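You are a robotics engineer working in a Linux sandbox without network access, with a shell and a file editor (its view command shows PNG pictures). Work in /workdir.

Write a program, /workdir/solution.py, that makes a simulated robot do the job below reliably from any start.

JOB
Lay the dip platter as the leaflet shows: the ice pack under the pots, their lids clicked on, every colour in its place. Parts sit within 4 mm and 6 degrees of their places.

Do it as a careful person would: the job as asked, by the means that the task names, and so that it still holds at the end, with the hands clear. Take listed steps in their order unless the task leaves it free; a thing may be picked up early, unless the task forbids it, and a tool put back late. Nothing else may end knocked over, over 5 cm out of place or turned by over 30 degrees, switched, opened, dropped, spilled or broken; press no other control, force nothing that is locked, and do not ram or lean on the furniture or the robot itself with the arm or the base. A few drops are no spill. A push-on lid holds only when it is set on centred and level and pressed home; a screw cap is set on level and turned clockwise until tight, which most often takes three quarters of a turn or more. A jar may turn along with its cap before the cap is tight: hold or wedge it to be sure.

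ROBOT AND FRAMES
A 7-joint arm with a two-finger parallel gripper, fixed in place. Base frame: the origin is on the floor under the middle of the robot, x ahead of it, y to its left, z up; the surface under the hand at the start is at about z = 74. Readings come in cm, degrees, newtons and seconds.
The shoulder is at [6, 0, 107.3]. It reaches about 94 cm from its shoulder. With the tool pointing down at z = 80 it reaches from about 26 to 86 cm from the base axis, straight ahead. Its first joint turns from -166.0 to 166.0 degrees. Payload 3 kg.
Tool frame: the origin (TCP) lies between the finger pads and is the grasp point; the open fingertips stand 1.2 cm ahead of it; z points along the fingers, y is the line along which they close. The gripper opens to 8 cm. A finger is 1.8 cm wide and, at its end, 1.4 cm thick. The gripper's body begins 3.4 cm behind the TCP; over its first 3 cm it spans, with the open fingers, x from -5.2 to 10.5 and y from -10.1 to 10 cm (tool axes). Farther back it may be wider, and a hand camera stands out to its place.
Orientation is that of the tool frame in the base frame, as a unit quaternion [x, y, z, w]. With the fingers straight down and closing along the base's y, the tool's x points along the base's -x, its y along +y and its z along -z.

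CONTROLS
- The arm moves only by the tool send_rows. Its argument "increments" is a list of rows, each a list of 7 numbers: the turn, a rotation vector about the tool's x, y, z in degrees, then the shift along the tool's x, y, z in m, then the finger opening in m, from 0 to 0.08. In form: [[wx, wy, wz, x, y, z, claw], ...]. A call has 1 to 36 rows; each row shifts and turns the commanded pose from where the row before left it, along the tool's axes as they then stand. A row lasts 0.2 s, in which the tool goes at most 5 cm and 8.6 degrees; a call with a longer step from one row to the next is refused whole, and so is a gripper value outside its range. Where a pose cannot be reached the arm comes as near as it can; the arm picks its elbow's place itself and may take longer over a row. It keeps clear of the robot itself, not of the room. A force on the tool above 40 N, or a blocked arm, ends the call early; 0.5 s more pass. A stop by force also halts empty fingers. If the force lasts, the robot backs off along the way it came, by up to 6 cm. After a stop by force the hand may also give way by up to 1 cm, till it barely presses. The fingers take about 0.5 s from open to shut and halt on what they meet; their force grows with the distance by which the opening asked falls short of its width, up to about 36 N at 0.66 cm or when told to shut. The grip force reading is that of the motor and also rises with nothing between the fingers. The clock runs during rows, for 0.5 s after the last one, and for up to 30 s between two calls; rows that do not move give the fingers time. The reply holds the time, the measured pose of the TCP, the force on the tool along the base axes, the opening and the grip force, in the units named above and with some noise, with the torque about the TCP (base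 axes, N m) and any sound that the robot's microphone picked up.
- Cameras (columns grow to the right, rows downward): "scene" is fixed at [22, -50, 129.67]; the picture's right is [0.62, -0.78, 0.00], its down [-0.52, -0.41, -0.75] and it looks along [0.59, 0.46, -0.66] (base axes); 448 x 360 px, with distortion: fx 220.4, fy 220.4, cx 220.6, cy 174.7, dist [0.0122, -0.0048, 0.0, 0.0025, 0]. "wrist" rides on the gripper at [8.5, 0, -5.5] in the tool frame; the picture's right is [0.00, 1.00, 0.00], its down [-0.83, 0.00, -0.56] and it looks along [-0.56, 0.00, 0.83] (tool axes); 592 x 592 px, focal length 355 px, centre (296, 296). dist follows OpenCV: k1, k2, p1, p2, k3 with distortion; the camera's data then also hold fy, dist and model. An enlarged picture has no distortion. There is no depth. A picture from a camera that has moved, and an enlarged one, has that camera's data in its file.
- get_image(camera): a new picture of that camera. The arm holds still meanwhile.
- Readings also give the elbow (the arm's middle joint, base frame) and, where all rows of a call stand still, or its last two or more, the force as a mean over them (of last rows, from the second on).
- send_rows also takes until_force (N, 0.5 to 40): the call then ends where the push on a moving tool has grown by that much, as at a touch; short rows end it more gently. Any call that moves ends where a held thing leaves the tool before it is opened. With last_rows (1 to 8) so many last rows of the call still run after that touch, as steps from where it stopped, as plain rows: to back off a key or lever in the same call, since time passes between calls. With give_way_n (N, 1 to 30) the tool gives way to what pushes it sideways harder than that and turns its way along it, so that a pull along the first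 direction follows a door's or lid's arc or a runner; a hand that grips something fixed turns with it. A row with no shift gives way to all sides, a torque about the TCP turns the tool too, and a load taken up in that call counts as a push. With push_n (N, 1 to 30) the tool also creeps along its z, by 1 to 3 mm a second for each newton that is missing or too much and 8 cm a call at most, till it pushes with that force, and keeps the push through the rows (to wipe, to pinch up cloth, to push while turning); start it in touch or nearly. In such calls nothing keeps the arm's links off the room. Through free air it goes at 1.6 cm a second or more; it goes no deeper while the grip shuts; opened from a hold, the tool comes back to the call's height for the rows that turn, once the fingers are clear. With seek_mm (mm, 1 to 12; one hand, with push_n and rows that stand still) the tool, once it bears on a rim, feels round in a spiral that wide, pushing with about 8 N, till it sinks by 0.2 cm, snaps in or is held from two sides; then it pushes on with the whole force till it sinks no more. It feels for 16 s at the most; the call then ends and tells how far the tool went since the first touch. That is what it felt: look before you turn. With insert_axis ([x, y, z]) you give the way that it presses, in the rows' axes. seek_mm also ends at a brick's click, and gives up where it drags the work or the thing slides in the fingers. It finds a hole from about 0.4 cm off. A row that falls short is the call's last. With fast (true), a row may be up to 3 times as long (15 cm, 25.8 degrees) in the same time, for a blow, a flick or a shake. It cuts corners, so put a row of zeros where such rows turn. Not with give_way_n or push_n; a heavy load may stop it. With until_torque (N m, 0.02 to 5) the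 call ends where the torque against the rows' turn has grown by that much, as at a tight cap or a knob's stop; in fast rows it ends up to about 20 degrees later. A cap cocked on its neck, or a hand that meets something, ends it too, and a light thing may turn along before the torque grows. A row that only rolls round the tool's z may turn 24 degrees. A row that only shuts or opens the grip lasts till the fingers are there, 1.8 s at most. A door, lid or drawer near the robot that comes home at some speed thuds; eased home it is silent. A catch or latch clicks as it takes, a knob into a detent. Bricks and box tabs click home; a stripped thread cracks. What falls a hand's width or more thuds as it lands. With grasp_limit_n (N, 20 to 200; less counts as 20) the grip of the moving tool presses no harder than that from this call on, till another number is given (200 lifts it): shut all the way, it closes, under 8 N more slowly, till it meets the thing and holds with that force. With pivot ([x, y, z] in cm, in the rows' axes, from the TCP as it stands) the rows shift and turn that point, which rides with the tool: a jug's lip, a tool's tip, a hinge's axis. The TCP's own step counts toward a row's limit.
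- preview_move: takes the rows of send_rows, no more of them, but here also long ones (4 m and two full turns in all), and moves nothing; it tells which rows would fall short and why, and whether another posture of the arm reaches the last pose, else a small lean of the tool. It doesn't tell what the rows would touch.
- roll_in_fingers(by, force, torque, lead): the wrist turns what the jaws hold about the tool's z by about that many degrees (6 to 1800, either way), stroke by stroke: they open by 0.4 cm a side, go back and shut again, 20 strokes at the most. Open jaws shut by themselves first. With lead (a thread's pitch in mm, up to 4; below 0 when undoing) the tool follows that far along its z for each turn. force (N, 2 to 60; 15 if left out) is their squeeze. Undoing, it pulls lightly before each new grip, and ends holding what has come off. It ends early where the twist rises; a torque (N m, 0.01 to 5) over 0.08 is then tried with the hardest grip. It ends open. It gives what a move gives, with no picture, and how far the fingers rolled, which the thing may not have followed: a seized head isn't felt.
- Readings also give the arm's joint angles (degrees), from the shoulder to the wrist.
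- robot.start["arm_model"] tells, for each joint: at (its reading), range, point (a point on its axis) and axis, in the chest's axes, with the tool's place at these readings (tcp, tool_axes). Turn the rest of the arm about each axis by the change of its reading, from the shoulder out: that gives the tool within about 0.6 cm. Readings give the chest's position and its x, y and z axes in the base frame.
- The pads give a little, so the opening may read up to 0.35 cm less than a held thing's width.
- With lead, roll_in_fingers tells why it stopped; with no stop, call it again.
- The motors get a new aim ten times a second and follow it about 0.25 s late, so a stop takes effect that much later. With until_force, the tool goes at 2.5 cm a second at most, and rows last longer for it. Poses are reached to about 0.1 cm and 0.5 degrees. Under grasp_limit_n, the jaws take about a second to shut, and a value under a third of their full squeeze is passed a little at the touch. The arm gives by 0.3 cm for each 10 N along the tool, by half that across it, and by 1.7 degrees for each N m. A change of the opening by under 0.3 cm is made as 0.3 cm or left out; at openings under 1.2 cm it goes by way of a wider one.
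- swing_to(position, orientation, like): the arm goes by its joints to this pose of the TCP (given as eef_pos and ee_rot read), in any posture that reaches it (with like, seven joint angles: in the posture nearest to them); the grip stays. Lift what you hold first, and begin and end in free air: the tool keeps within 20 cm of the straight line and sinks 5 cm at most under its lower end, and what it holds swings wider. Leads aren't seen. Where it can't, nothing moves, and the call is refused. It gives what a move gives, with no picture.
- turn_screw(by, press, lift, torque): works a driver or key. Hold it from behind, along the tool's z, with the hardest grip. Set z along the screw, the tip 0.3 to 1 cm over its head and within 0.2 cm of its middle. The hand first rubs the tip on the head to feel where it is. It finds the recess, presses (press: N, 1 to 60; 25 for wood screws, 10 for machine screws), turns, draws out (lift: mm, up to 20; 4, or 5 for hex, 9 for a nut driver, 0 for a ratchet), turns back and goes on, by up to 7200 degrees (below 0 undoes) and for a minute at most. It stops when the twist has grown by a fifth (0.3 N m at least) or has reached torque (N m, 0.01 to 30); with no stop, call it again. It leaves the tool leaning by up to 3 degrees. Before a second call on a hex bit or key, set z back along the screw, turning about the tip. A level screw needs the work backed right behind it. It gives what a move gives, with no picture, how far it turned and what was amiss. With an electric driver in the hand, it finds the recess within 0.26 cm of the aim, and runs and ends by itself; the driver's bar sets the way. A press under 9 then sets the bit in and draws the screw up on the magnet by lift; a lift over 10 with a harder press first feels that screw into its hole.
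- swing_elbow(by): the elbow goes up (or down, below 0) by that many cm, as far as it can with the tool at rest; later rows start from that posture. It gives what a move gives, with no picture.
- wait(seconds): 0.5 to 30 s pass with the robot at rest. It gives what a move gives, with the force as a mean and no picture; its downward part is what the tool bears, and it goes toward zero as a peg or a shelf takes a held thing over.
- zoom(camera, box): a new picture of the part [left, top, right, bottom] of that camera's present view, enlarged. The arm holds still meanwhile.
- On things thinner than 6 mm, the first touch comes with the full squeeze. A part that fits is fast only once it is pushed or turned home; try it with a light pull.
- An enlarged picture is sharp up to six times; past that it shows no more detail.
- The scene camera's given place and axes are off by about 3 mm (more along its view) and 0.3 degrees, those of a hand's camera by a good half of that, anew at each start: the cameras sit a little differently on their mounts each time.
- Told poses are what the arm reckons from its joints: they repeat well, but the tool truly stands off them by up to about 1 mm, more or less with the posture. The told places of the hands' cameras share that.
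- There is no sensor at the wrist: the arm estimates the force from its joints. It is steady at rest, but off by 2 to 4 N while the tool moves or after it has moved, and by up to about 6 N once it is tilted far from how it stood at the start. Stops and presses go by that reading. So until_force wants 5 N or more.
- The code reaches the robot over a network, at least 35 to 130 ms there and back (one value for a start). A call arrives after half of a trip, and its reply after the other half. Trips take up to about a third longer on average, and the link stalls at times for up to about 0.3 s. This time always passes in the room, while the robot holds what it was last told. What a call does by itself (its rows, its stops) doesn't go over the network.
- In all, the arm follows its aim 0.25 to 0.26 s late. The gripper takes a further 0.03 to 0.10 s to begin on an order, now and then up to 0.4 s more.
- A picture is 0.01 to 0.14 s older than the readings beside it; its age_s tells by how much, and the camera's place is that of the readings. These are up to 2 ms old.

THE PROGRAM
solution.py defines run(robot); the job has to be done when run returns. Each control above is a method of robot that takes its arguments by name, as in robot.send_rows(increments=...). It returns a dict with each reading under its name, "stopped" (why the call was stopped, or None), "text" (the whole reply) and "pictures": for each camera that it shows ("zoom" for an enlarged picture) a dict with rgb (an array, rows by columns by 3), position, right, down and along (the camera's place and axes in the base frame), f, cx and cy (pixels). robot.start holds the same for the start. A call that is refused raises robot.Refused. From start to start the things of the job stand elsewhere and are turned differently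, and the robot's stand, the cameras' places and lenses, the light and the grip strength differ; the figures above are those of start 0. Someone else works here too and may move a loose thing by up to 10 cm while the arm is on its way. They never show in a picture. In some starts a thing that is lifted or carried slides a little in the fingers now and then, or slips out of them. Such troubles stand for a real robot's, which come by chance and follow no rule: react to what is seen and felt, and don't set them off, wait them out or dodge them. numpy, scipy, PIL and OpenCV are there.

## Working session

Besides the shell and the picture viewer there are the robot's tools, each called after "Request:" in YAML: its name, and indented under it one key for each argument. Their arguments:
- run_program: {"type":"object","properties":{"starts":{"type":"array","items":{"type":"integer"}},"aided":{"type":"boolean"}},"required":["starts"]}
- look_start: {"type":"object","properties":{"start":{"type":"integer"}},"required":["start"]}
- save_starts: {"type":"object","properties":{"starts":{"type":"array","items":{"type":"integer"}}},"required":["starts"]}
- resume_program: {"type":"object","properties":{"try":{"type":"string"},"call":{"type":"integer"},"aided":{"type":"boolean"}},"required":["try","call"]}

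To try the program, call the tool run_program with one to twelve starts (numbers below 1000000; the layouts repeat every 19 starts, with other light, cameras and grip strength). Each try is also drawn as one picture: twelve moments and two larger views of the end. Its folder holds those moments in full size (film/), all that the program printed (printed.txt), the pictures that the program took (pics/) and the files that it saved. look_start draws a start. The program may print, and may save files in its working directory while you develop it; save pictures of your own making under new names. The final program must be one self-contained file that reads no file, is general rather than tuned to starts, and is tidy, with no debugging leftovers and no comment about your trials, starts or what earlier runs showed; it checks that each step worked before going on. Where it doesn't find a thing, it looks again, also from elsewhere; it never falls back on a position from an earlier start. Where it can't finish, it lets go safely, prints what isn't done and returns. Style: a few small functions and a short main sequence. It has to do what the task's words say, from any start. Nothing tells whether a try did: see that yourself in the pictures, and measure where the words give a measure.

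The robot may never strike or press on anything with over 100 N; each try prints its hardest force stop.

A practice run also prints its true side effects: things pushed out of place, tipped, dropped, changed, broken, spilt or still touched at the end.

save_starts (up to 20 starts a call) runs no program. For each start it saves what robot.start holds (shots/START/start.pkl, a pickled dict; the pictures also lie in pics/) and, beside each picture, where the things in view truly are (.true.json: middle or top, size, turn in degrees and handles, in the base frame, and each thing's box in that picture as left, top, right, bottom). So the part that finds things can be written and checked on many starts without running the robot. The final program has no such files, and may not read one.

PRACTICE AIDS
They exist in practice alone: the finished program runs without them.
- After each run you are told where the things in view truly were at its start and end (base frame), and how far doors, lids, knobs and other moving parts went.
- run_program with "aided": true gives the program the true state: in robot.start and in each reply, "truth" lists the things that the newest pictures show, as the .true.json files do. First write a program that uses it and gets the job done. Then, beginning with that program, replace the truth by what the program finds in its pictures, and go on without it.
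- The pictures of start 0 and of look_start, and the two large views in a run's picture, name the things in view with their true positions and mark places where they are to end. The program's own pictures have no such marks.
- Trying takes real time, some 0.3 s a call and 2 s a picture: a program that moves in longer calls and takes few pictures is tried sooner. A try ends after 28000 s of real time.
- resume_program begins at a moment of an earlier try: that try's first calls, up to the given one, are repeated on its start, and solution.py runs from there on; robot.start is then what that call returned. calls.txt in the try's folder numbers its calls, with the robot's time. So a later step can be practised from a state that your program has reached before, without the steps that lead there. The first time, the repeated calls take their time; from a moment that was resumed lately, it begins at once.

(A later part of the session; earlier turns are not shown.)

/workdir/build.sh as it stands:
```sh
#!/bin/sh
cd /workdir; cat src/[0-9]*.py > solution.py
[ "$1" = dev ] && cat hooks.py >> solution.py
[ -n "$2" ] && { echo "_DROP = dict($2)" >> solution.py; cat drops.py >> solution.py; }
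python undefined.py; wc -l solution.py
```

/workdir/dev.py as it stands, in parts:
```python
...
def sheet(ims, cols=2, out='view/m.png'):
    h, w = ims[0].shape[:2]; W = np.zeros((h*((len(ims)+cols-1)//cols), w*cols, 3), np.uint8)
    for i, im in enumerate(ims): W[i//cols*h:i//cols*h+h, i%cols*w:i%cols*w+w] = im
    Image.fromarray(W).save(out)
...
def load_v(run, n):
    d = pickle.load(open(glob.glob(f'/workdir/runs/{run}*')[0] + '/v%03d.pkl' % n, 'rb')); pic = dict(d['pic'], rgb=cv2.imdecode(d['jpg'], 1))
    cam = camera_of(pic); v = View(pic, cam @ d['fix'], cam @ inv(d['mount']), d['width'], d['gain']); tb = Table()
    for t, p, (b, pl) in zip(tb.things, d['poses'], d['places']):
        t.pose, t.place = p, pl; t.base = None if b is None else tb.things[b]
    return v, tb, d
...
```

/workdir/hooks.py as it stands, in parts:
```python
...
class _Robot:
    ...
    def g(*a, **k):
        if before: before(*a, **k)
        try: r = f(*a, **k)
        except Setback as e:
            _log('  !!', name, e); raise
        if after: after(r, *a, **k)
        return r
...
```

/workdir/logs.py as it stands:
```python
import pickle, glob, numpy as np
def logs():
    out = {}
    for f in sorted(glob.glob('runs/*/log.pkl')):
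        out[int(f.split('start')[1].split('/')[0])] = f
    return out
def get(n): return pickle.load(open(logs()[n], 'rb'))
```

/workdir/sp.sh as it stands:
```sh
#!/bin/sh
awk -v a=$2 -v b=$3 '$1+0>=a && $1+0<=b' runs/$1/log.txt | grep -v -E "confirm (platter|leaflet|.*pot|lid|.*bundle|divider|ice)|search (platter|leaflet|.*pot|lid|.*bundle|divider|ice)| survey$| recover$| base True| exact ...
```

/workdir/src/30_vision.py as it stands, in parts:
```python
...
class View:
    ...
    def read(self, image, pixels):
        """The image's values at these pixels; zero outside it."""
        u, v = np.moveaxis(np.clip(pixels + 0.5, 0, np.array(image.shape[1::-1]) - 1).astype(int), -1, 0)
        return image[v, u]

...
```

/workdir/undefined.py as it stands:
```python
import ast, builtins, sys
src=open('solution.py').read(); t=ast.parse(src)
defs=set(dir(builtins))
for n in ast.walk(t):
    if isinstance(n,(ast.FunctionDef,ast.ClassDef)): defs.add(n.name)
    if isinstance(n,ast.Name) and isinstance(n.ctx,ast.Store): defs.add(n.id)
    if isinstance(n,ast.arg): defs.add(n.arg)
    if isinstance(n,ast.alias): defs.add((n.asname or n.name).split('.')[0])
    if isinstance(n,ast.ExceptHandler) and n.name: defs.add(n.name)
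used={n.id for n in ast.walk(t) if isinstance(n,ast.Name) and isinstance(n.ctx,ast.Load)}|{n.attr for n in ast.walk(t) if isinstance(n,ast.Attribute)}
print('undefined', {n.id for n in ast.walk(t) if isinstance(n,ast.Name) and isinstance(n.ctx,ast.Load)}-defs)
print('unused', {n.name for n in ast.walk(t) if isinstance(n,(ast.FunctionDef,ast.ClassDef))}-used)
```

Request:
run_program:
  starts: [119,120,121,122,123]
  aided: true

```text
start 119: the program ran to its end; ended at 1447 s after 851 calls; force stops 0; side effects: none; picture: runs/045_start119/film.png
truly, at the start (base frame, cm): bamboo platter middle [68.1, 10.5, 76.4], turned -90.0 degrees; ice pack middle [66.7, 41.0, 75.7], turned -90.0 degrees; pot holder middle [75.5, 41.0, 77.2], turned -90.0 degrees; blue dip pot middle [77.0, -7.7, 77.4], turned 96.0 degrees; green dip pot middle [75.9, -17.5, 77.4], turned -90.0 degrees; red dip pot middle [81.2, -24.5, 77.2], turned 143.0 degrees; dip spoon middle [76.1, -31.5, 80.4], turned -90.0 degrees; dip spoon middle [68.6, -31.5, 80.4], turned -90.0 degrees; white divider middle [60.5, 47.5, 76.2], turned -90.0 degrees; white divider middle [60.5, 34.5, 76.2], turned -90.0 degrees; white divider middle [56.5, 47.5, 76.2], turned -90.0 degrees; white divider middle [56.5, 34.5, 76.2], turned -90.0 degrees; carrot bundle middle [45.2, -19.1, 75.7], turned 132.0 degrees; cucumber bundle middle [58.7, -31.0, 76.5], turned -90.0 degrees; red pepper bundle middle [58.7, -14.5, 76.5], turned -90.0 degrees; white radish bundle middle [58.7, -9.0, 76.5], turned -90.0 degrees
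truly, at the end (base frame, cm): bamboo platter middle [68.1, 10.5, 76.4], turned -90.0 degrees; ice pack middle [73.1, 10.6, 75.7], turned -89.0 degrees; pot holder middle [73.3, 10.5, 79.4], turned -90.0 degrees; blue dip pot middle [73.4, 10.5, 79.2], turned 103.0 degrees; green dip pot middle [73.4, 19.2, 79.2], turned -85.0 degrees; red dip pot middle [73.3, 1.6, 79.2], turned -158.0 degrees; dip spoon middle [73.3, 6.0, 82.2], turned -93.0 degrees; dip spoon middle [73.2, 14.8, 82.2], turned -91.0 degrees; white divider middle [63.5, 18.5, 76.2], turned -180.0 degrees; white divider middle [63.5, 13.1, 76.2], turned 180.0 degrees; white divider middle [63.5, 7.8, 76.2], turned -180.0 degrees; white divider middle [63.5, 2.5, 76.2], turned -180.0 degrees; carrot bundle middle [63.5, 21.0, 76.5], turned 90.0 degrees; cucumber bundle middle [63.4, 15.8, 76.5], turned -90.0 degrees; red pepper bundle middle [63.4, 10.5, 76.5], turned -90.0 degrees; white radish bundle middle [63.6, 5.2, 76.6], turned -90.0 degrees
spoon: dropped on purpose
spoon: dropped on purpose
radish bundle: it is not where it was
The platter is laid.
pics 147 calls 851 real 2021

start 120: the program ran to its end; ended at 1928 s after 1018 calls; force stops 1, the hardest at 40 N; side effects: none; picture: runs/045_start120/film.png
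truly, at the start (base frame, cm): bamboo platter middle [68.1, 0.5, 76.4], turned -90.0 degrees; ice pack middle [66.7, 31.0, 75.7], turned -90.0 degrees; pot holder middle [75.5, 31.0, 77.2], turned -90.0 degrees; blue dip pot middle [75.9, -20.0, 77.4], turned -90.0 degrees; green dip pot middle [75.9, -27.5, 77.4], turned -90.0 degrees; red dip pot middle [81.4, -35.0, 77.1], turned 166.0 degrees; dip spoon middle [76.1, -41.5, 80.4], turned -90.0 degrees; dip spoon middle [68.6, -41.5, 80.4], turned -90.0 degrees; white divider middle [60.5, 37.5, 76.2], turned -90.0 degrees; white divider middle [60.5, 24.5, 76.2], turned -90.0 degrees; white divider middle [56.5, 37.5, 76.2], turned -90.0 degrees; white divider middle [56.5, 24.5, 76.2], turned -90.0 degrees; carrot bundle middle [58.7, -30.0, 76.5], turned -90.0 degrees; cucumber bundle middle [56.3, -41.6, 76.5], turned 111.0 degrees; red pepper bundle middle [58.7, -24.5, 76.5], turned -90.0 degrees; white radish bundle middle [58.7, -19.0, 76.5], turned -90.0 degrees
truly, at the end (base frame, cm): bamboo platter middle [68.7, 0.6, 76.4], turned -92.0 degrees; ice pack middle [73.5, 0.6, 75.7], turned -92.0 degrees; pot holder middle [73.8, 0.5, 79.4], turned -92.0 degrees; blue dip pot middle [74.0, 0.6, 79.2], turned 9.0 degrees; green dip pot middle [74.0, 9.3, 79.2], turned -86.0 degrees; red dip pot middle [73.5, -8.5, 79.2], turned -148.0 degrees; dip spoon middle [73.6, -3.8, 82.2], turned -92.0 degrees; dip spoon middle [74.0, 4.9, 82.2], turned -91.0 degrees; white divider middle [64.4, 8.7, 76.2], turned 178.0 degrees; white divider middle [64.1, 3.4, 76.2], turned 178.0 degrees; white divider middle [63.8, -7.1, 76.2], turned 178.0 degrees; white divider middle [64.1, -1.8, 76.2], turned 178.0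 degrees; carrot bundle middle [64.4, 11.4, 76.6], turned -92.0 degrees; cucumber bundle middle [64.2, 6.0, 76.5], turned 88.0 degrees; red pepper bundle middle [64.2, 0.9, 76.5], turned -92.0 degrees; white radish bundle middle [63.9, -4.6, 76.6], turned -92.0 degrees
spoon: dropped on purpose
spoon: it slipped out of the fingers
spoon: the fingers did not close on it
spoon: the fingers did not close on it
spoon: the fingers did not close on it
spoon: dropped on purpose
untangle False [-123.9, -36.5, 114.9, 106.0, 32.6, 73.5, -21.5]
The platter is laid.
pics 181 calls 1018 real 2603

start 121: the program ran to its end; ended at 1568 s after 892 calls; force stops 1, the hardest at 40 N; side effects: none; picture: runs/045_start121/film.png
truly, at the start (base frame, cm): bamboo platter middle [68.1, 15.5, 76.4], turned -90.0 degrees; ice pack middle [66.7, 46.0, 75.7], turned -90.0 degrees; pot holder middle [75.5, 46.0, 77.2], turned -90.0 degrees; blue dip pot middle [78.0, -5.6, 77.4], turned 99.0 degrees; green dip pot middle [75.9, -12.5, 77.4], turned -90.0 degrees; red dip pot middle [78.8, -20.3, 77.4], turned -10.0 degrees; dip spoon middle [76.1, -26.5, 80.4], turned -90.0 degrees; dip spoon middle [68.6, -26.5, 80.4], turned -90.0 degrees; carrot bundle middle [58.7, -15.0, 76.5], turned -90.0 degrees; cucumber bundle middle [44.0, -16.0, 75.7], turned -130.0 degrees; red pepper bundle middle [58.7, -9.5, 76.5], turned -90.0 degrees; white radish bundle middle [58.7, -4.0, 76.5], turned -90.0 degrees; baby corn bundle middle [55.6, -25.1, 76.5], turned -75.0 degrees; clear pot lid middle [67.6, -5.0, 75.5], turned -90.0 degrees; clear pot lid middle [67.6, -12.5, 75.5], turned -90.0 degrees; clear pot lid middle [67.6, -20.0, 75.5], turned -90.0 degrees
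truly, at the end (base frame, cm): bamboo platter middle [68.1, 15.5, 76.4], turned -90.0 degrees; ice pack middle [73.0, 15.5, 75.7], turned -91.0 degrees; pot holder middle [73.2, 15.5, 79.4], turned -90.0 degrees; blue dip pot middle [73.1, 15.7, 79.2], turned 108.0 degrees; green dip pot middle [73.0, 24.5, 79.2], turned -78.0 degrees; red dip pot middle [73.2, 6.7, 79.2], turned 39.0 degrees; dip spoon middle [73.3, 11.2, 82.2], turned -91.0 degrees; dip spoon middle [73.1, 19.8, 82.2], turned -89.0 degrees; white divider middle [63.6, 23.4, 76.2], turned 180.0 degrees; white divider middle [63.5, 18.1, 76.2], turned -180.0 degrees; white divider middle [63.6, 12.9, 76.2], turned -180.0 degrees; white divider middle [63.6, 7.6, 76.2], turned -180.0 degrees; carrot bundle middle [63.6, 26.1, 76.5], turned -90.0 degrees; cucumber bundle middle [63.7, 20.7, 76.5], turned -90.0 degrees; red pepper bundle middle [63.5, 15.4, 76.5], turned -90.0 degrees; white radish bundle middle [63.5, 10.3, 76.5], turned -90.0 degrees
spoon: dropped on purpose
spoon: dropped on purpose
spoon: the fingers did not close on it
The platter is laid.
pics 153 calls 892 real 2130

start 122: the program ran to its end; ended at 2166 s after 1108 calls; force stops 0; side effects: none; picture: runs/045_start122/film.png
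truly, at the start (base frame, cm): bamboo platter middle [47.8, 55.6, 76.4], turned -45.0 degrees; ice pack middle [25.2, 76.2, 75.7], turned -45.0 degrees; pot holder middle [31.5, 82.4, 77.2], turned -45.0 degrees; blue dip pot middle [69.2, 47.4, 77.4], turned -39.0 degrees; green dip pot middle [73.1, 41.3, 77.4], turned -45.0 degrees; red dip pot middle [81.8, 40.3, 77.1], turned -38.0 degrees; dip spoon middle [83.2, 31.5, 80.4], turned -45.0 degrees; dip spoon middle [77.9, 26.2, 80.4], turned -45.0 degrees; white divider middle [16.3, 76.4, 76.2], turned -45.0 degrees; white divider middle [25.5, 67.2, 76.2], turned -45.0 degrees; white divider middle [13.4, 73.5, 76.2], turned -45.0 degrees; white divider middle [22.6, 64.3, 76.2], turned -45.0 degrees; carrot bundle middle [62.7, 27.4, 76.5], turned -45.0 degrees; cucumber bundle middle [66.4, 19.9, 76.5], turned 43.0 degrees; red pepper bundle middle [58.8, 31.3, 76.5], turned -45.0 degrees; white radish bundle middle [54.9, 35.1, 76.5], turned -45.0 degrees
truly, at the end (base frame, cm): bamboo platter middle [47.9, 55.7, 76.4], turned -45.0 degrees; ice pack middle [51.6, 59.2, 75.7], turned -46.0 degrees; pot holder middle [51.5, 59.1, 79.4], turned -45.0 degrees; blue dip pot middle [51.5, 59.3, 79.2], turned -16.0 degrees; green dip pot middle [45.1, 65.3, 79.2], turned -5.0 degrees; red dip pot middle [57.8, 53.0, 79.2], turned 95.0 degrees; dip spoon middle [48.3, 62.1, 82.2], turned -44.0 degrees; white divider middle [42.8, 54.3, 76.2], turned -135.0 degrees; white divider middle [39.0, 58.0, 76.2], turned -135.0 degrees; white divider middle [50.2, 46.8, 76.2], turned -135.0 degrees; white divider middle [46.5, 50.5, 76.2], turned -135.0 degrees; carrot bundle middle [37.2, 60.0, 76.5], turned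 -44.0 degrees; cucumber bundle middle [40.9, 56.0, 76.5], turned 136.0 degrees; red pepper bundle middle [44.7, 52.4, 76.5], turned -45.0 degrees; white radish bundle middle [48.4, 48.6, 76.5], turned -44.0 degrees; baby corn bundle middle [52.1, 45.0, 76.5], turned 136.0 degrees
spoon: dropped on purpose
spoon: dropped on purpose
spoon: the fingers did not close on it
spoon: the fingers cannot get at it
spoon: the fingers cannot get at it
spoon: the fingers cannot get at it
spoon: the fingers cannot get at it
spoon: the fingers cannot get at it
spoon: the fingers cannot get at it
spoon: the fingers cannot get at it
FAILED too many recoveries
divider: it does not go in
The platter is laid.
pics 203 calls 1108 real 2984

start 123: the program ran to its end; ended at 1817 s after 928 calls; force stops 0; side effects: none; picture: runs/045_start123/film.png
truly, at the start (base frame, cm): bamboo platter middle [68.1, 10.5, 76.4], turned -90.0 degrees; ice pack middle [66.7, 41.0, 75.7], turned -90.0 degrees; pot holder middle [75.5, 41.0, 77.2], turned -90.0 degrees; blue dip pot middle [75.9, -10.0, 77.4], turned -90.0 degrees; green dip pot middle [75.9, -17.5, 77.4], turned -90.0 degrees; red dip pot middle [81.1, -24.6, 77.2], turned 54.0 degrees; dip spoon middle [76.1, -31.5, 80.4], turned -90.0 degrees; dip spoon middle [68.6, -31.5, 80.4], turned -90.0 degrees; white divider middle [60.5, 47.5, 76.2], turned -90.0 degrees; white divider middle [60.5, 34.5, 76.2], turned -90.0 degrees; white divider middle [56.5, 47.5, 76.2], turned -90.0 degrees; white divider middle [56.5, 34.5, 76.2], turned -90.0 degrees; carrot bundle middle [58.7, -20.0, 76.5], turned -90.0 degrees; cucumber bundle middle [45.8, -16.6, 75.7], turned 75.0 degrees; red pepper bundle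 middle [58.7, -14.5, 76.5], turned -90.0 degrees; white radish bundle middle [58.7, -9.0, 76.5], turned -90.0 degrees
truly, at the end (base frame, cm): bamboo platter middle [68.1, 10.5, 76.4], turned -90.0 degrees; pot holder middle [73.1, 10.6, 79.4], turned -90.0 degrees; blue dip pot middle [73.0, 10.6, 79.2], turned -72.0 degrees; green dip pot middle [73.0, 19.4, 79.2], turned -87.0 degrees; red dip pot middle [73.0, 1.8, 79.2], turned 114.0 degrees; dip spoon middle [69.7, -14.9, 75.3], turned -161.0 degrees; dip spoon middle [84.0, 7.7, 79.0], turned -93.0 degrees; white divider middle [63.4, 18.5, 76.2], turned -180.0 degrees; white divider middle [63.4, 13.2, 76.2], turned -180.0 degrees; white divider middle [63.4, 7.9, 76.2], turned -180.0 degrees; white divider middle [63.5, 2.6, 76.2], turned -180.0 degrees; carrot bundle middle [63.5, 21.1, 76.5], turned -90.0 degrees; cucumber bundle middle [63.5, 15.8, 76.5], turned 90.0 degrees; red pepper bundle middle [63.6, 10.6, 76.5], turned -90.0 degrees; white radish bundle middle [63.6, 5.3, 76.5], turned -90.0 degrees; baby corn bundle middle [63.5, -0.1, 76.6], turned 92.0 degrees
spoon: dropped on purpose
spoon: dropped on purpose
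untangle False [-115.1, -38.6, 114.8, 105.1, 29.7, 70.8, -46.1]
FAILED the spoon is lost
The platter is laid.
pics 179 calls 928 real 2643
```

```bash
cd /workdir && for r in 045_start122 045_start123; do n=$(grep "DROP" runs/$r/log.txt | tail -1 | awk '{print $1}'); ./sp.sh $r $n $((n+26)) | head -24; echo; done
```

```text
 61 send_rows None thud F [-0.4, 0.0, 0.5] w 2.99 [ 4.66 -4.45 21.2 ]
 61 DROP spoon [ 4.81 -4.48 11.22]
 61 !! travel dropped on purpose
 61 !! put_down dropped on purpose
 67 search spoon True [..0.65] [14.08 3.51 0.45] ERR [ 0. -0.03 -0. ] yaw 1.1 tilt 90/90
 69 confirm spoon True [0.67, 0.67, 0.67] [14.24 3.49 0.45] ERR [-0. -0.04 -0. ] yaw -0.5 tilt 90/90 
 69 confirm spoon True [0.55, 0.55, 0.37] [-3.71 -3.76 1.17] ERR [ 0.12 -0.22 -0.11] yaw 4.2 tilt 79/78 
 69 plan spoon PARK pick [175. 2. -49.] put [ 0. 0. -30.] open 4.4
 69 plan spoon NONE
 71 confirm spoon True [0.49, 0.49] [-3.79 -3.41 1.1 ] ERR [-0.08 -0.12 0.22] yaw 10.2 tilt 75/78 
 71 plan spoon PARK pick [180. 3. -37.] put [ 0. 0. -38.] open 4.4
 77 search spoon True [..0.69] [-3.88 -3.61 1.1 ] ERR [ 0.03 -0.1 -0.01] yaw -3.1 tilt 75/75
 79 confirm spoon True [0.76, 0.76] [-3.96 -3.55 1.12] ERR [-0.03 -0.05 0.1 ] yaw -3.0 tilt 74/75 
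 79 confirm spoon True [0.56, 0.57, 0.59] [14.19 3.52 0.45] ERR [-0.04 -0.01 -0.01] yaw -0.1 tilt 90/90 
 79 plan spoon pick [180. 0. -52.] put [135. 16. 16.] open 2.9
 79 plan spoon NONE
 81 confirm spoon True [0.74, 0.74] [-3.99 -3.59 1.2 ] ERR [-0.07 -0.12 0.23] yaw -2.9 tilt 74/75 
 81 plan spoon pick [180. 1. -44.] put [135. 21. 21.] open 2.9
 82 joints [1.9, 41.4, 53.5, 114.2, -3.6, 37.2, -85.7]
 82 joints [17.7, 54.7, 46.9, 76.8, -8.0, 57.4, -82.7]
 83 inhand q 0.70 n 613 0.46 w 0.72 ERR [-0.08 0.1 -0.07] yaw -0.4 tilt 2/2
 83 POKE True depth 4.2 at [-0.03 0.02 0.05]
 83 go_in 0 dz -0.02
 85 confirm spoon True [..0.8] [4.85 4.34 2.55] ERR [-0.1 -0.01 -0.02] yaw -0.2 tilt 0/0 off 0.17 0.6

 55 DROP spoon [ 5.09 -4.49 11.15]
 55 !! travel dropped on purpose
 55 !! put_down dropped on purpose
 55 joints [-7.2, 11.1, 46.8, 113.5, 8.2, 78.0, 37.3]
 61 search spoon False [..0.19] [ 5.1 -4.48 11.14] (true far [84. 7.7 79. ])
 61 joints [-10.8, 18.7, 57.4, 107.8, -10.0, 86.7, 16.6]
 63 joints [-30.7, 26.8, 45.3, 105.2, -24.7, 69.1, -10.0]
 67 search spoon True [..0.52] [10.65 4.85 -0. ] (true far [84. 7.7 79. ])
 69 confirm spoon False [0.31] [10.65 4.85 -0. ] (true far [84. 7.7 79. ]) 
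 69 joints [-22.7, 16.4, 64.0, 113.7, 2.2, 77.5, 42.0]
 70 joints [3.4, 46.0, 45.5, 75.0, -23.4, 80.4, 47.6]
 71 joints [-31.5, 27.4, 46.7, 105.2, -18.2, 68.6, 22.4]
 75 search spoon False [..0.23] [10.67 4.83 0.01] (true far [84. 7.7 79. ])
 75 joints [-18.7, 24.6, 67.5, 107.5, -15.6, 88.1, 21.1]
 76 joints [0.4, 48.1, 50.8, 74.3, -33.6, 85.9, 15.3]
 77 joints [-37.6, 31.2, 54.1, 104.5, -30.5, 71.3, -6.4]
 78 joints [-22.4, 50.1, 51.0, 77.3, -60.1, 73.8, -77.5]
 79 joints [-57.7, 31.9, 48.5, 94.2, -33.1, 75.7, -35.2]
 80 joints [-72.3, -10.7, 54.7, 131.3, -12.1, 70.1, -48.4]
 81 search spoon True [..0.5] [10.64 4.82 -0. ] (true far [84. 7.7 79. ])
```

```bash
cd /workdir && python - <<'E'
from dev import *
ims=[]
for r,n in [('045_start123',58),('045_start123',59),('045_start122',64)]:
    v,tb,d=load_v(r,n); ims.append(np.clip(v.rgb,0,255).astype(np.uint8))
sheet(ims,3)
print([t for t in load_v('045_start123',59)[2]['truth'] if 'spoon' in t['name']])
E
./sp.sh 045_start122 85 112 | grep -v joints | head -24
```

```text
[{'name': 'dip spoon', 'centre': [69.7, -14.9, 75.3], 'size': [2.4, 0.9, 11.2], 'yaw': -161.0, 'tilt': 90, 'foot_top_z': [74.8, 75.7]}, {'name': 'dip spoon', 'centre': [84.0, 7.7, 79.0], 'size': [2.4, 0.9, 11.2], 'yaw': -93.0, 'tilt': 150, 'foot_top_z': [73.9, 84.2]}]
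 85 confirm spoon True [..0.8] [4.85 4.34 2.55] ERR [-0.1 -0.01 -0.02] yaw -0.2 tilt 0/0 off 0.17 0.6
 85 CHECK spoon off 0.13 0.7
 85 plan spoon NONE
 85 !! freeing_stroke the fingers cannot get at it
 91 search spoon True [..0.67] [14.17 3.55 0.45] ERR [-0.03 -0. -0.01] yaw -0.0 tilt 90/90
 93 confirm spoon True [0.65, 0.66, 0.67] [14.31 3.51 0.45] ERR [ 0.04 -0.03 -0.02] yaw -0.7 tilt 90/90 
 93 confirm spoon True [..0.59] [4.81 4.28 2.59] ERR [-0.09 -0.05 0.03] yaw -0.7 tilt 0/0 off 0.17 0.1
 93 plan spoon NONE
 93 !! freeing_stroke the fingers cannot get at it
 99 search spoon True [..0.2] [12.43 2.57 1.84] ERR [-1.72 -0.91 0.55] yaw -11.6 tilt 99/90
101 confirm spoon False [0.42] [12.43 2.57 1.84] ERR [-1.72 -0.91 0.55] yaw -11.6 tilt 99/90 
107 search spoon True [..0.66] [14.29 3.53 0.45] ERR [-0.01 -0.01 -0. ] yaw -0.9 tilt 90/90
109 confirm spoon True [0.67, 0.68, 0.66] [14.3 3.5 0.45] ERR [ 0.01 -0.04 -0.01] yaw -0.8 tilt 90/90 
109 confirm spoon True [..0.6] [4.86 4.26 2.58] ERR [-0.09 -0.07 0.02] yaw -1.2 tilt 0/0 off 0.16 0.6
109 plan spoon NONE
109 !! freeing_stroke the fingers cannot get at it
```

View /workdir/view/m.png

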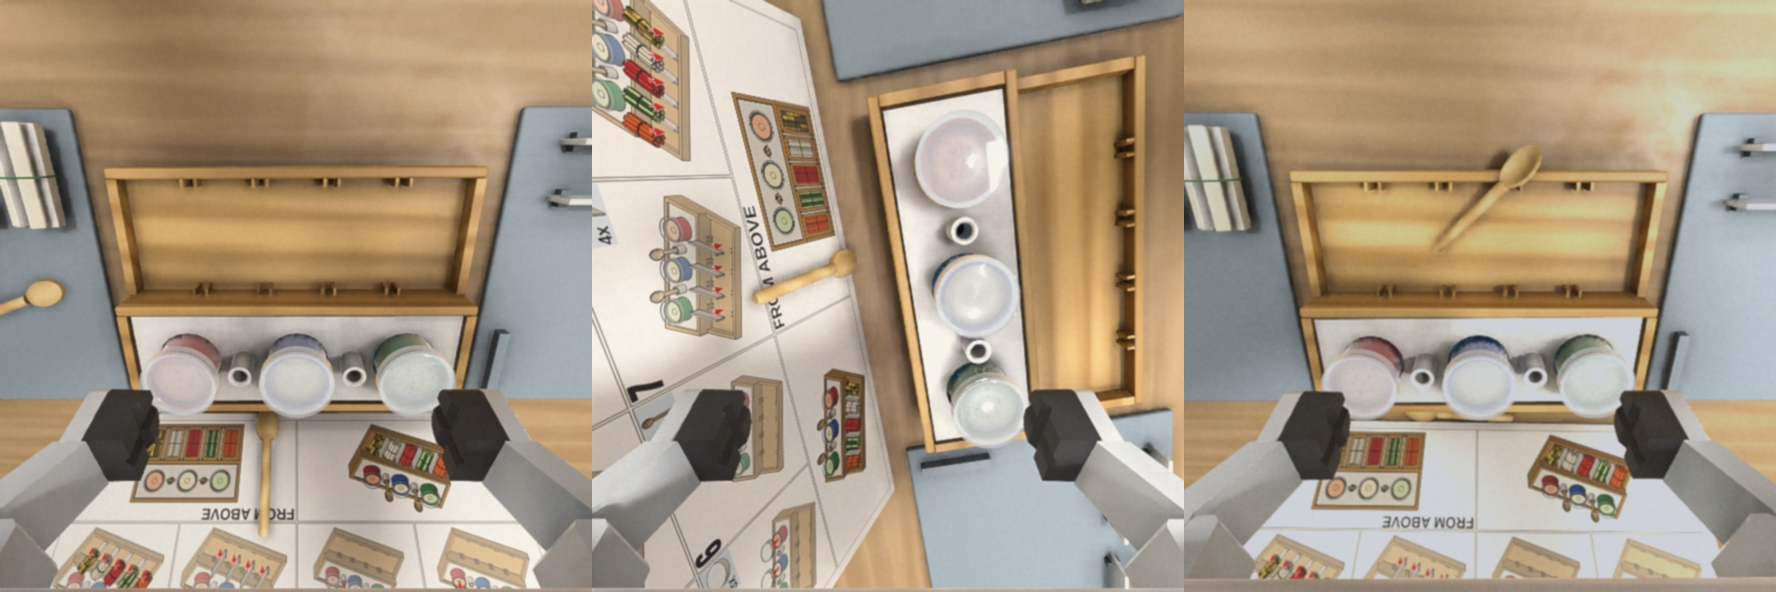

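```bash
cd /workdir && ./build.sh && cp solution.py final_v1.py && grep -n -i -E "truth|pickle|open\(|debug|trial|start [0-9]" solution.py; python -c "import solution; print('ok')"; awk 'length>150' solution.py | wc -l
```

```text
undefined set()
unused {'__init__', 'run'}
1699 solution.py
ok
3
```

Request:
run_program:
  starts: [500,501,502,503,504]

```text
start 500: the program ran to its end; ended at 959 s after 574 calls; force stops 0; side effects: none; picture: runs/046_start500/film.png
truly, at the start (base frame, cm): bamboo platter middle [68.1, 0.5, 76.4], turned -90.0 degrees; ice pack middle [66.7, 31.0, 75.7], turned -90.0 degrees; pot holder middle [75.5, 31.0, 77.2], turned -90.0 degrees; blue dip pot middle [75.9, -20.0, 77.4], turned -90.0 degrees; green dip pot middle [75.9, -27.5, 77.4], turned -90.0 degrees; red dip pot middle [81.4, -35.0, 77.1], turned 166.0 degrees; dip spoon middle [76.1, -41.5, 80.4], turned -90.0 degrees; dip spoon middle [68.6, -41.5, 80.4], turned -90.0 degrees; white divider middle [60.5, 37.5, 76.2], turned -90.0 degrees; white divider middle [60.5, 24.5, 76.2], turned -90.0 degrees; white divider middle [56.5, 24.5, 76.2], turned -90.0 degrees; carrot bundle middle [58.7, -30.0, 76.5], turned -90.0 degrees; cucumber bundle middle [56.3, -41.6, 76.5], turned 111.0 degrees; red pepper bundle middle [58.7, -24.5, 76.5], turned -90.0 degrees; white radish bundle middle [58.7, -19.0, 76.5], turned -90.0 degrees; baby corn bundle middle [45.3, -33.4, 75.7], turned -112.0 degrees
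truly, at the end (base frame, cm): bamboo platter middle [68.1, 0.5, 76.4], turned -90.0 degrees; ice pack middle [73.2, 0.5, 75.7], turned -89.0 degrees; pot holder middle [73.2, 0.4, 79.4], turned -90.0 degrees; blue dip pot middle [73.3, 0.5, 79.2], turned 11.0 degrees; green dip pot middle [73.1, 9.2, 79.2], turned -80.0 degrees; red dip pot middle [73.2, -8.4, 79.2], turned -137.0 degrees; dip spoon middle [73.1, -4.0, 82.2], turned -90.0 degrees; dip spoon middle [73.3, 4.8, 82.2], turned -90.0 degrees; white divider middle [63.5, 8.4, 76.2], turned 180.0 degrees; white divider middle [63.5, 3.2, 76.2], turned -180.0 degrees; white divider middle [63.6, -7.4, 76.2], turned -180.0 degrees; white divider middle [63.5, -2.1, 76.2], turned -180.0 degrees; carrot bundle middle [63.4, 11.0, 76.5], turned -90.0 degrees; cucumber bundle middle [63.5, 5.8, 76.6], turned 90.0 degrees; red pepper bundle middle [63.4, 0.5, 76.5], turned -90.0 degrees; white radish bundle middle [63.4, -4.7, 76.6], turned -90.0 degrees
The platter is laid.

start 501: the program ran to its end; ended at 1083 s after 625 calls; force stops 0; side effects: none; picture: runs/046_start501/film.png
truly, at the start (base frame, cm): bamboo platter middle [68.1, 15.5, 76.4], turned -90.0 degrees; ice pack middle [66.7, 46.0, 75.7], turned -90.0 degrees; pot holder middle [75.5, 46.0, 77.2], turned -90.0 degrees; blue dip pot middle [78.0, -5.6, 77.4], turned 99.0 degrees; green dip pot middle [75.9, -12.5, 77.4], turned -90.0 degrees; red dip pot middle [78.8, -20.3, 77.4], turned -10.0 degrees; dip spoon middle [76.1, -26.5, 80.4], turned -90.0 degrees; dip spoon middle [68.6, -26.5, 80.4], turned -90.0 degrees; white divider middle [60.5, 52.5, 76.2], turned -90.0 degrees; white divider middle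 [60.5, 39.5, 76.2], turned -90.0 degrees; white divider middle [56.5, 52.5, 76.2], turned -90.0 degrees; white divider middle [56.5, 39.5, 76.2], turned -90.0 degrees; carrot bundle middle [58.7, -15.0, 76.5], turned -90.0 degrees; cucumber bundle middle [44.0, -16.0, 75.7], turned -130.0 degrees; red pepper bundle middle [58.7, -9.5, 76.5], turned -90.0 degrees; white radish bundle middle [58.7, -4.0, 76.5], turned -90.0 degrees
truly, at the end (base frame, cm): bamboo platter middle [68.1, 15.5, 76.4], turned -90.0 degrees; ice pack middle [73.0, 15.5, 75.7], turned -90.0 degrees; pot holder middle [73.2, 15.5, 79.4], turned -90.0 degrees; blue dip pot middle [73.2, 15.5, 79.2], turned 105.0 degrees; green dip pot middle [73.2, 24.3, 79.2], turned -79.0 degrees; red dip pot middle [73.3, 6.7, 79.2], turned 118.0 degrees; dip spoon middle [73.3, 11.0, 82.2], turned -90.0 degrees; dip spoon middle [73.3, 19.8, 82.2], turned -89.0 degrees; white divider middle [63.5, 18.2, 76.2], turned 180.0 degrees; white divider middle [63.4, 23.4, 76.2], turned -180.0 degrees; white divider middle [63.4, 7.6, 76.2], turned -180.0 degrees; white divider middle [63.5, 12.9, 76.2], turned -180.0 degrees; carrot bundle middle [63.5, 26.1, 76.5], turned -90.0 degrees; cucumber bundle middle [63.6, 20.8, 76.5], turned -90.0 degrees; red pepper bundle middle [63.4, 15.6, 76.5], turned -90.0 degrees; white radish bundle middle [63.4, 10.2, 76.6], turned -90.0 degrees
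blue pot: the fingers met something
The platter is laid.

start 502: the program ran to its end; ended at 1189 s after 730 calls; force stops 0; side effects: none; picture: runs/046_start502/film.png
truly, at the start (base frame, cm): bamboo platter middle [47.8, 55.6, 76.4], turned -45.0 degrees; ice pack middle [25.2, 76.2, 75.7], turned -45.0 degrees; pot holder middle [31.5, 82.4, 77.2], turned -45.0 degrees; blue dip pot middle [69.2, 47.4, 77.4], turned -39.0 degrees; green dip pot middle [73.1, 41.3, 77.4], turned -45.0 degrees; red dip pot middle [81.8, 40.3, 77.1], turned -38.0 degrees; dip spoon middle [83.2, 31.5, 80.4], turned -45.0 degrees; dip spoon middle [77.9, 26.2, 80.4], turned -45.0 degrees; white divider middle [16.3, 76.4, 76.2], turned -45.0 degrees; white divider middle [25.5, 67.2, 76.2], turned -45.0 degrees; white divider middle [13.4, 73.5, 76.2], turned -45.0 degrees; white divider middle [22.6, 64.3, 76.2], turned -45.0 degrees; carrot bundle middle [62.7, 27.4, 76.5], turned -45.0 degrees; cucumber bundle middle [66.4, 19.9, 76.5], turned 43.0 degrees; red pepper bundle middle [58.8, 31.3, 76.5], turned -45.0 degrees; white radish bundle middle [54.9, 35.1, 76.5], turned -45.0 degrees
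truly, at the end (base frame, cm): bamboo platter middle [47.8, 55.6, 76.4], turned -45.0 degrees; ice pack middle [51.2, 59.1, 75.7], turned -45.0 degrees; pot holder middle [51.6, 59.1, 79.4], turned -45.0 degrees; blue dip pot middle [51.6, 58.9, 79.2], turned -16.0 degrees; green dip pot middle [45.5, 65.3, 79.2], turned -12.0 degrees; red dip pot middle [57.9, 53.0, 79.2], turned 92.0 degrees; dip spoon middle [54.7, 56.0, 82.2], turned -45.0 degrees; dip spoon middle [48.5, 62.2, 82.2], turned -45.0 degrees; white divider middle [39.1, 57.9, 76.2], turned -135.0 degrees; white divider middle [42.8, 54.2, 76.2], turned -135.0 degrees; white divider middle [50.2, 46.7, 76.2], turned -135.0 degrees; white divider middle [46.5, 50.5, 76.2], turned -135.0 degrees; carrot bundle middle [37.1, 59.8, 76.5], turned -45.0 degrees; cucumber bundle middle [40.8, 56.0, 76.5], turned 135.0 degrees; red pepper bundle middle [44.6, 52.3, 76.5], turned -45.0 degrees; white radish bundle middle [48.3, 48.6, 76.6], turned -45.0 degrees
ice pack: the fingers met something
ice pack: the fingers met something
lid: the fingers met something
The platter is laid.

start 503: the program ran to its end; ended at 979 s after 582 calls; force stops 0; side effects: none; picture: runs/046_start503/film.png
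truly, at the start (base frame, cm): bamboo platter middle [68.1, 10.5, 76.4], turned -90.0 degrees; ice pack middle [66.7, 41.0, 75.7], turned -90.0 degrees; pot holder middle [75.5, 41.0, 77.2], turned -90.0 degrees; blue dip pot middle [75.9, -10.0, 77.4], turned -90.0 degrees; green dip pot middle [75.9, -17.5, 77.4], turned -90.0 degrees; red dip pot middle [81.1, -24.7, 77.2], turned 54.0 degrees; dip spoon middle [76.1, -31.5, 80.4], turned -90.0 degrees; dip spoon middle [68.6, -31.5, 80.4], turned -90.0 degrees; white divider middle [60.5, 47.5, 76.2], turned -90.0 degrees; white divider middle [60.5, 34.5, 76.2], turned -90.0 degrees; white divider middle [56.5, 47.5, 76.2], turned -90.0 degrees; white divider middle [56.5, 34.5, 76.2], turned -90.0 degrees; carrot bundle middle [58.7, -20.0, 76.5], turned -90.0 degrees; cucumber bundle middle [45.8, -16.7, 75.7], turned 75.0 degrees; red pepper bundle middle [58.7, -14.5, 76.5], turned -90.0 degrees; white radish bundle middle [58.7, -9.0, 76.5], turned -90.0 degrees
truly, at the end (base frame, cm): bamboo platter middle [68.1, 10.5, 76.4], turned -90.0 degrees; ice pack middle [73.3, 10.5, 75.7], turned -90.0 degrees; pot holder middle [73.1, 10.4, 79.4], turned -90.0 degrees; blue dip pot middle [73.3, 10.4, 79.2], turned -72.0 degrees; green dip pot middle [73.0, 19.1, 79.2], turned -77.0 degrees; red dip pot middle [73.2, 1.7, 79.2], turned 106.0 degrees; dip spoon middle [73.1, 14.8, 82.2], turned -89.0 degrees; dip spoon middle [73.1, 6.0, 82.2], turned -90.0 degrees; white divider middle [63.5, 18.5, 76.2], turned 180.0 degrees; white divider middle [63.5, 13.2, 76.2], turned 180.0 degrees; white divider middle [63.4, 7.8, 76.2], turned -180.0 degrees; white divider middle [63.6, 2.5, 76.2], turned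 -180.0 degrees; carrot bundle middle [63.5, 21.0, 76.6], turned -90.0 degrees; cucumber bundle middle [63.4, 15.7, 76.6], turned 90.0 degrees; red pepper bundle middle [63.4, 10.4, 76.6], turned -91.0 degrees; white radish bundle middle [63.5, 5.2, 76.6], turned -90.0 degrees
The platter is laid.

start 504: the program ran to its end; ended at 2240 s after 1070 calls; force stops 0; side effects: dip spoon1 on the floor; picture: runs/046_start504/film.png
truly, at the start (base frame, cm): bamboo platter middle [51.3, 52.0, 76.4], turned -45.0 degrees; ice pack middle [28.8, 72.6, 75.7], turned -45.0 degrees; pot holder middle [35.0, 78.8, 77.2], turned -45.0 degrees; blue dip pot middle [71.3, 43.1, 77.4], turned -45.0 degrees; green dip pot middle [76.7, 37.8, 77.4], turned -45.0 degrees; red dip pot middle [86.1, 35.5, 77.2], turned -136.0 degrees; dip spoon middle [86.7, 28.0, 80.4], turned -45.0 degrees; dip spoon middle [81.4, 22.7, 80.4], turned -45.0 degrees; white divider middle [19.8, 72.8, 76.2], turned -45.0 degrees; white divider middle [29.0, 63.6, 76.2], turned -45.0 degrees; white divider middle [17.0, 70.0, 76.2], turned -45.0 degrees; white divider middle [26.2, 60.8, 76.2], turned -45.0 degrees; carrot bundle middle [67.0, 20.8, 76.5], turned -143.0 degrees; cucumber bundle middle [57.7, 17.0, 75.7], turned -148.0 degrees; red pepper bundle middle [62.4, 27.7, 76.5], turned -45.0 degrees; white radish bundle middle [58.5, 31.6, 76.5], turned -45.0 degrees
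truly, at the end (base frame, cm): bamboo platter middle [51.3, 52.1, 76.4], turned -45.0 degrees; ice pack middle [54.8, 55.6, 75.7], turned -46.0 degrees; pot holder middle [55.0, 55.7, 79.4], turned 135.0 degrees; blue dip pot middle [54.9, 55.6, 79.2], turned -32.0 degrees; green dip pot middle [48.6, 61.8, 79.2], turned 130.0 degrees; dip spoon middle [86.7, 28.0, 80.4], turned -45.0 degrees; white divider middle [19.8, 72.8, 76.2], turned -45.0 degrees; white divider middle [29.0, 63.6, 76.2], turned -45.0 degrees; white divider middle [17.0, 70.0, 76.2], turned -45.0 degrees; white divider middle [26.2, 60.8, 76.2], turned -45.0 degrees; carrot bundle middle [67.0, 20.8, 76.6], turned -143.0 degrees; cucumber bundle middle [57.7, 17.0, 75.7], turned -148.0 degrees; baby corn bundle middle [72.4, 11.7, 76.5], turned 32.0 degrees; clear pot lid middle [54.9, 55.6, 81.7], turned -20.0 degrees; clear pot lid middle [48.6, 61.8, 81.7], turned 19.0 degrees; platter parts board middle [29.1, 72.9, 74.9], turned -45.0 degrees
ice pack: it slipped out of the fingers
pot holder: the fingers did not close on it
green pot: it slipped out of the fingers
spoon: it slipped out of the fingers
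Not finished: the spoon is lost. Not laid: spoon, spoon, divider, divider, divider, divider, carrot bundle, cucumber bundle, pepper bundle, radish bundle, corn bundle.
```

```bash
cd /workdir; cat plain.py sheet.py | head -50; ls runs/046_start504/pics | wc -l; ls runs/046_start504/pics | tail -3; python - <<'E'
L=[l.split() for l in open('/workdir/runs/046_start504/calls.txt')]
n=0; out=[]
for l in L:
    if l[3]=='get_image': n+=1; out.append('%d:c%s'%(n,l[0]))
print(' '.join(out[80:125]))
E
```

```text
from dev import *
class Fake:
    def __init__(s, start): s.start = start
def pic_of(run, n):
    j = json.load(open(f'/workdir/runs/{run}/pics/{n:03d}_wrist.json')); j['rgb'] = np.array(Image.open(f'/workdir/runs/{run}/pics/{n:03d}_wrist.png'))[..., :3]; return j
def arm_of(run):
    s = start_of(0); arm = Arm(Fake(s)); pics = [pic_of(run, n) for n in (5, 9, 12)]
    calibrate(arm, pics); return arm
def view_of(arm, run, n, width):
    arm.width = width; return arm.view_of(pic_of(run, n))
import sys,glob,json,cv2,numpy as np
run=sys.argv[1]; a,b=int(sys.argv[2]),int(sys.argv[3]); size=int(sys.argv[4]) if len(sys.argv)>4 else 256
fs=sorted(glob.glob(f'runs/{run}/pics/*_wrist.png'),key=lambda f:int(f.split('/')[-1].split('_')[0]))
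fs=[f for f in fs if a<=int(f.split('/')[-1].split('_')[0])<=b]
ims=[]
for f in fs:
    im=cv2.resize(cv2.imread(f),(size,size),interpolation=cv2.INTER_AREA); cv2.putText(im,f.split('/')[-1][:4],(3,14),0,0.5,(0,0,255),2); ims.append(im)
n=1280//size
while len(ims)%n: ims.append(0*ims[0])
cv2.imwrite('view/m.png',np.vstack([np.hstack(ims[i:i+n]) for i in range(0,len(ims),n)])); print(len(fs))
440
991_wrist.png
996_wrist.json
996_wrist.png
81:c446 82:c450 83:c454 84:c461 85:c466 86:c478 87:c494 88:c501 89:c506 90:c516 91:c530 92:c537 93:c547 94:c551 95:c555 96:c559 97:c563 98:c567 99:c572 100:c576 101:c580 102:c584 103:c588 104:c592 105:c596 106:c600 107:c605 108:c609 109:c613 110:c617 111:c621 112:c625 113:c630 114:c634 115:c638 116:c642 117:c646 118:c650 119:c654 120:c658 121:c663 122:c667 123:c671 124:c675 125:c679
```

```bash
cd /workdir && sed -n 528,548p runs/046_start504/calls.txt | tr '\n' ';'; python sheet.py 046_start504 525 568 320
```

```text
528 933.4 s send_rows;529 934.5 s wait;530 934.5 s get_image;531 937.3 s send_rows;532 938.3 s send_rows;533 939.2 s send_rows;534 941.4 s send_rows;535 942.8 s send_rows;536 943.9 s wait;537 944.0 s get_image;538 945.4 s send_rows;539 946.7 s send_rows;540 948.5 s send_rows;541 949.3 s send_rows;542 951.7 s send_rows;543 952.9 s send_rows;544 954.0 s send_rows;545 959.4 s send_rows;546 960.4 s wait;547 960.5 s get_image;548 961.6 s send_rows;5
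```

View /workdir/view/m.png

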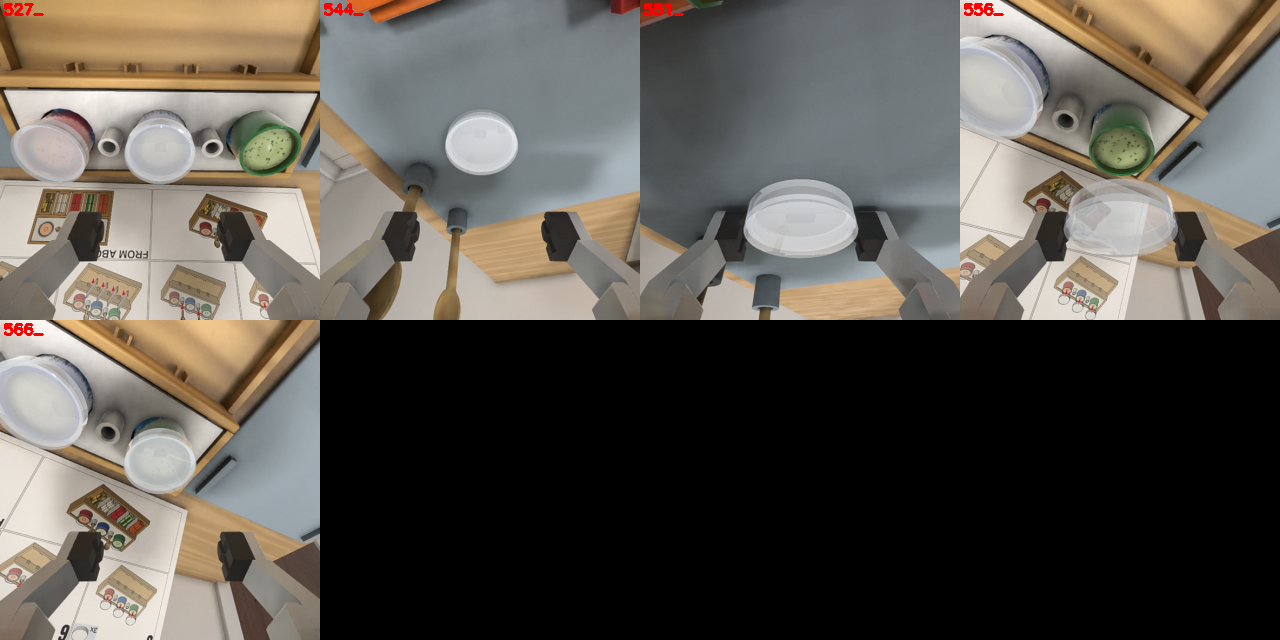

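```bash
cd /workdir && python - <<'E'
import glob,json
fs=sorted(glob.glob('/workdir/runs/046_start504/pics/*_wrist.json'),key=lambda f:int(f.split('/')[-1].split('_')[0]))
L=[l.split() for l in open('/workdir/runs/046_start504/calls.txt')]; G=[l for l in L if l[3]=='get_image']
print(len(fs),len(G)); fs=fs[len(fs)-len(G):]
print([(f.split('/')[-1][:4],g[0]) for f,g in zip(fs,G)][86:95])
E
python sheet.py 046_start504 570 625 320
```

```text
219 218
[('544_', '494'), ('551_', '501'), ('556_', '506'), ('566_', '516'), ('581_', '530'), ('588_', '537'), ('599_', '547'), ('603_', '551'), ('607_', '555')]
9
```

View /workdir/view/m.png

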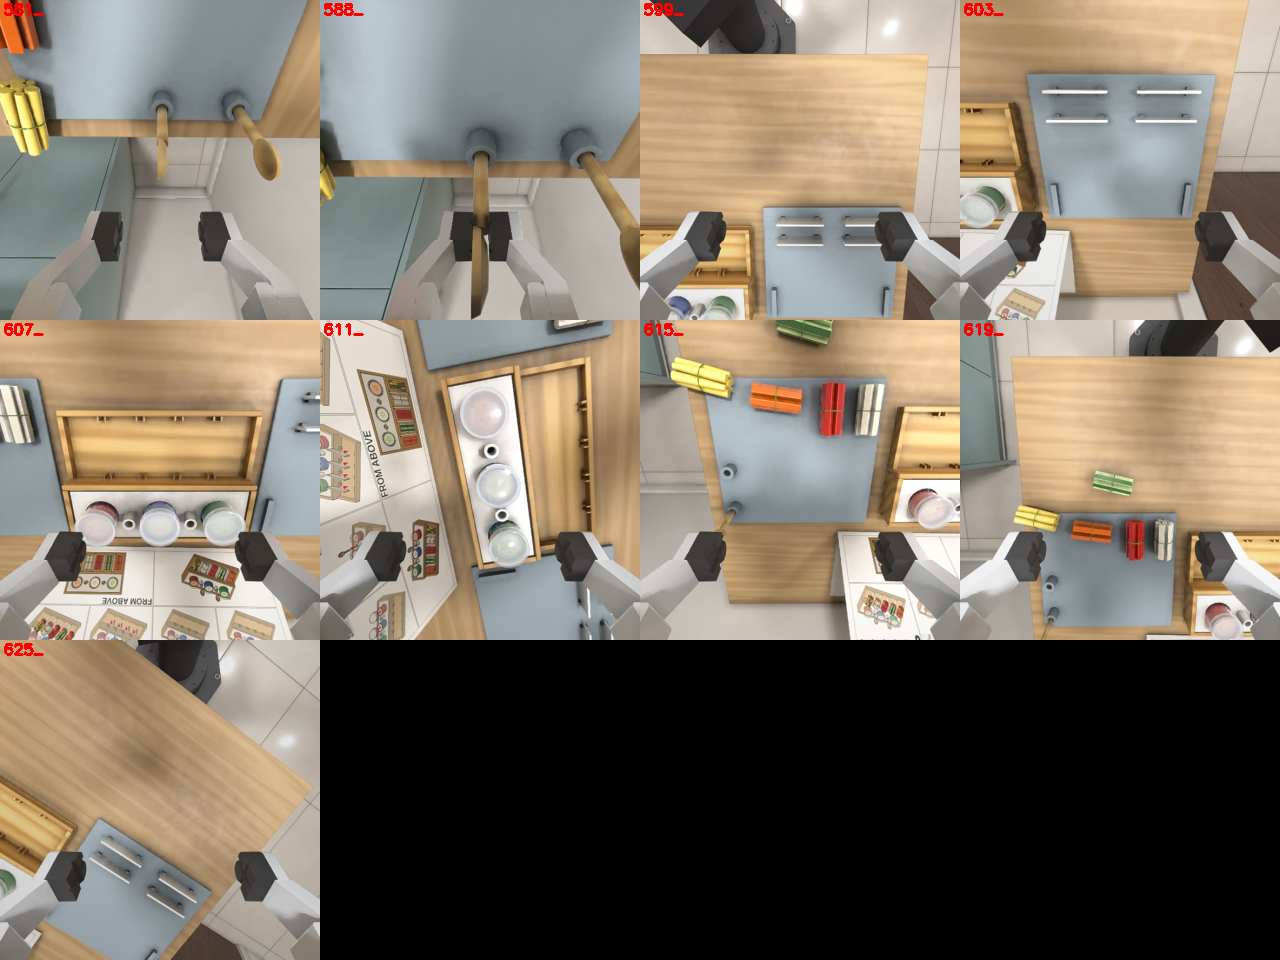

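```bash
cd /workdir && grep -l "spoon: it slipped" runs/*/printed.txt | while read f; do d=$(dirname $f); echo $d $(grep -c "spoon: it slipped" $f) $(tail -2 $f | grep -v pics | tail -1 | cut -c1-40); [ -f $d/log.txt ] && grep -A40 "left the tool\|!! .*slipped" $d/log.txt | grep -m1 "search spoon" | sed -E 's/\[(0\.[0-9]+, ){3,}/[../' | cut -c1-140; done; echo; ls runs | wc -l; python - <<'E'
import glob,collections,re
c=collections.Counter(); n=0
for f in glob.glob('/workdir/runs/*/printed.txt'):
    t=open(f).read()
    if 'platter is laid' in t or 'Not finished' in t:
        n+=1
        for m in re.findall(r'(\w+): it slipped',t): c[m]+=1
print(n,c)
E
```

```text
runs/021_start48 1 Not finished: the spoon could not be lai
 85 c511 t920 search spoon True [..0.61] [  2.37 -19.19   1.25] ERR [-0.16 -0.23 -0.04] yaw -0.4 tilt 90/90
runs/022_start67 3 Not finished: the spoon could not be lai
 75 c512 t829 search spoon False [..0.17] [  3.22 -15.73  11.14] (true far [64.1 38.4 75.3])
runs/027_start56 1 Not finished: cycles over. Not laid: spo
207 c1142 t1979 search spoon True [..0.85] [  0.06 -37.     1.24] ERR [ 0.03  0.12 -0.09] yaw 0.2 tilt 90/90
runs/032_start60 1 The platter is laid.
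136 c787 t1686 search spoon True [..0.7] [-6.82 -4.44  3.76] ERR [-0.19 -0.09  0.05] yaw -77.9 tilt 104/106
runs/032_start62 1 The platter is laid.
147 c814 t1492 search spoon True [..0.64] [-23.35   1.85   1.5 ] ERR [ 0.02 -0.07  0.51] yaw -5.7 tilt 96/90
runs/036_start107 1 Not finished: too many recoveries. Not l
129 c699 t1354 search spoon True [..0.61] [-17.29  19.73   1.22] (true far [ 76.1 -36.5  80.4])
runs/036_start108 2 The platter is laid.
 62 c384 t626 search spoon True [..0.69] [-17.     0.49   0.45] ERR [ 0.06 -0.24  0.07] yaw 1.2 tilt 90/90
runs/036_start109 1 Not finished: the spoon could not be put
108 c620 t1092 search spoon True [..0.45] [ -4.92 -12.24   1.19] ERR [-0.03  0.19  0.08] yaw -9.2 tilt 80/81
runs/036_start110 2 Not finished: too many recoveries. Not l
150 c918 t1682 search spoon True [..0.58] [-15.03  -7.02   0.58] ERR [-0.07 -0.09  0.36] yaw 3.8 tilt 88/90
runs/045_start120 1 The platter is laid.
 62 c380 t669 search spoon True [..0.51] [-8.25 -0.94  1.28] ERR [ 0.02 -0.04  0.38] yaw -12.2 tilt 87/90
runs/046_start504 1 Not finished: the spoon is lost. Not lai

128
76 Counter({'spoon': 15, 'bundle': 12, 'divider': 7, 'pot': 5, 'pack': 4, 'holder': 1})
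```

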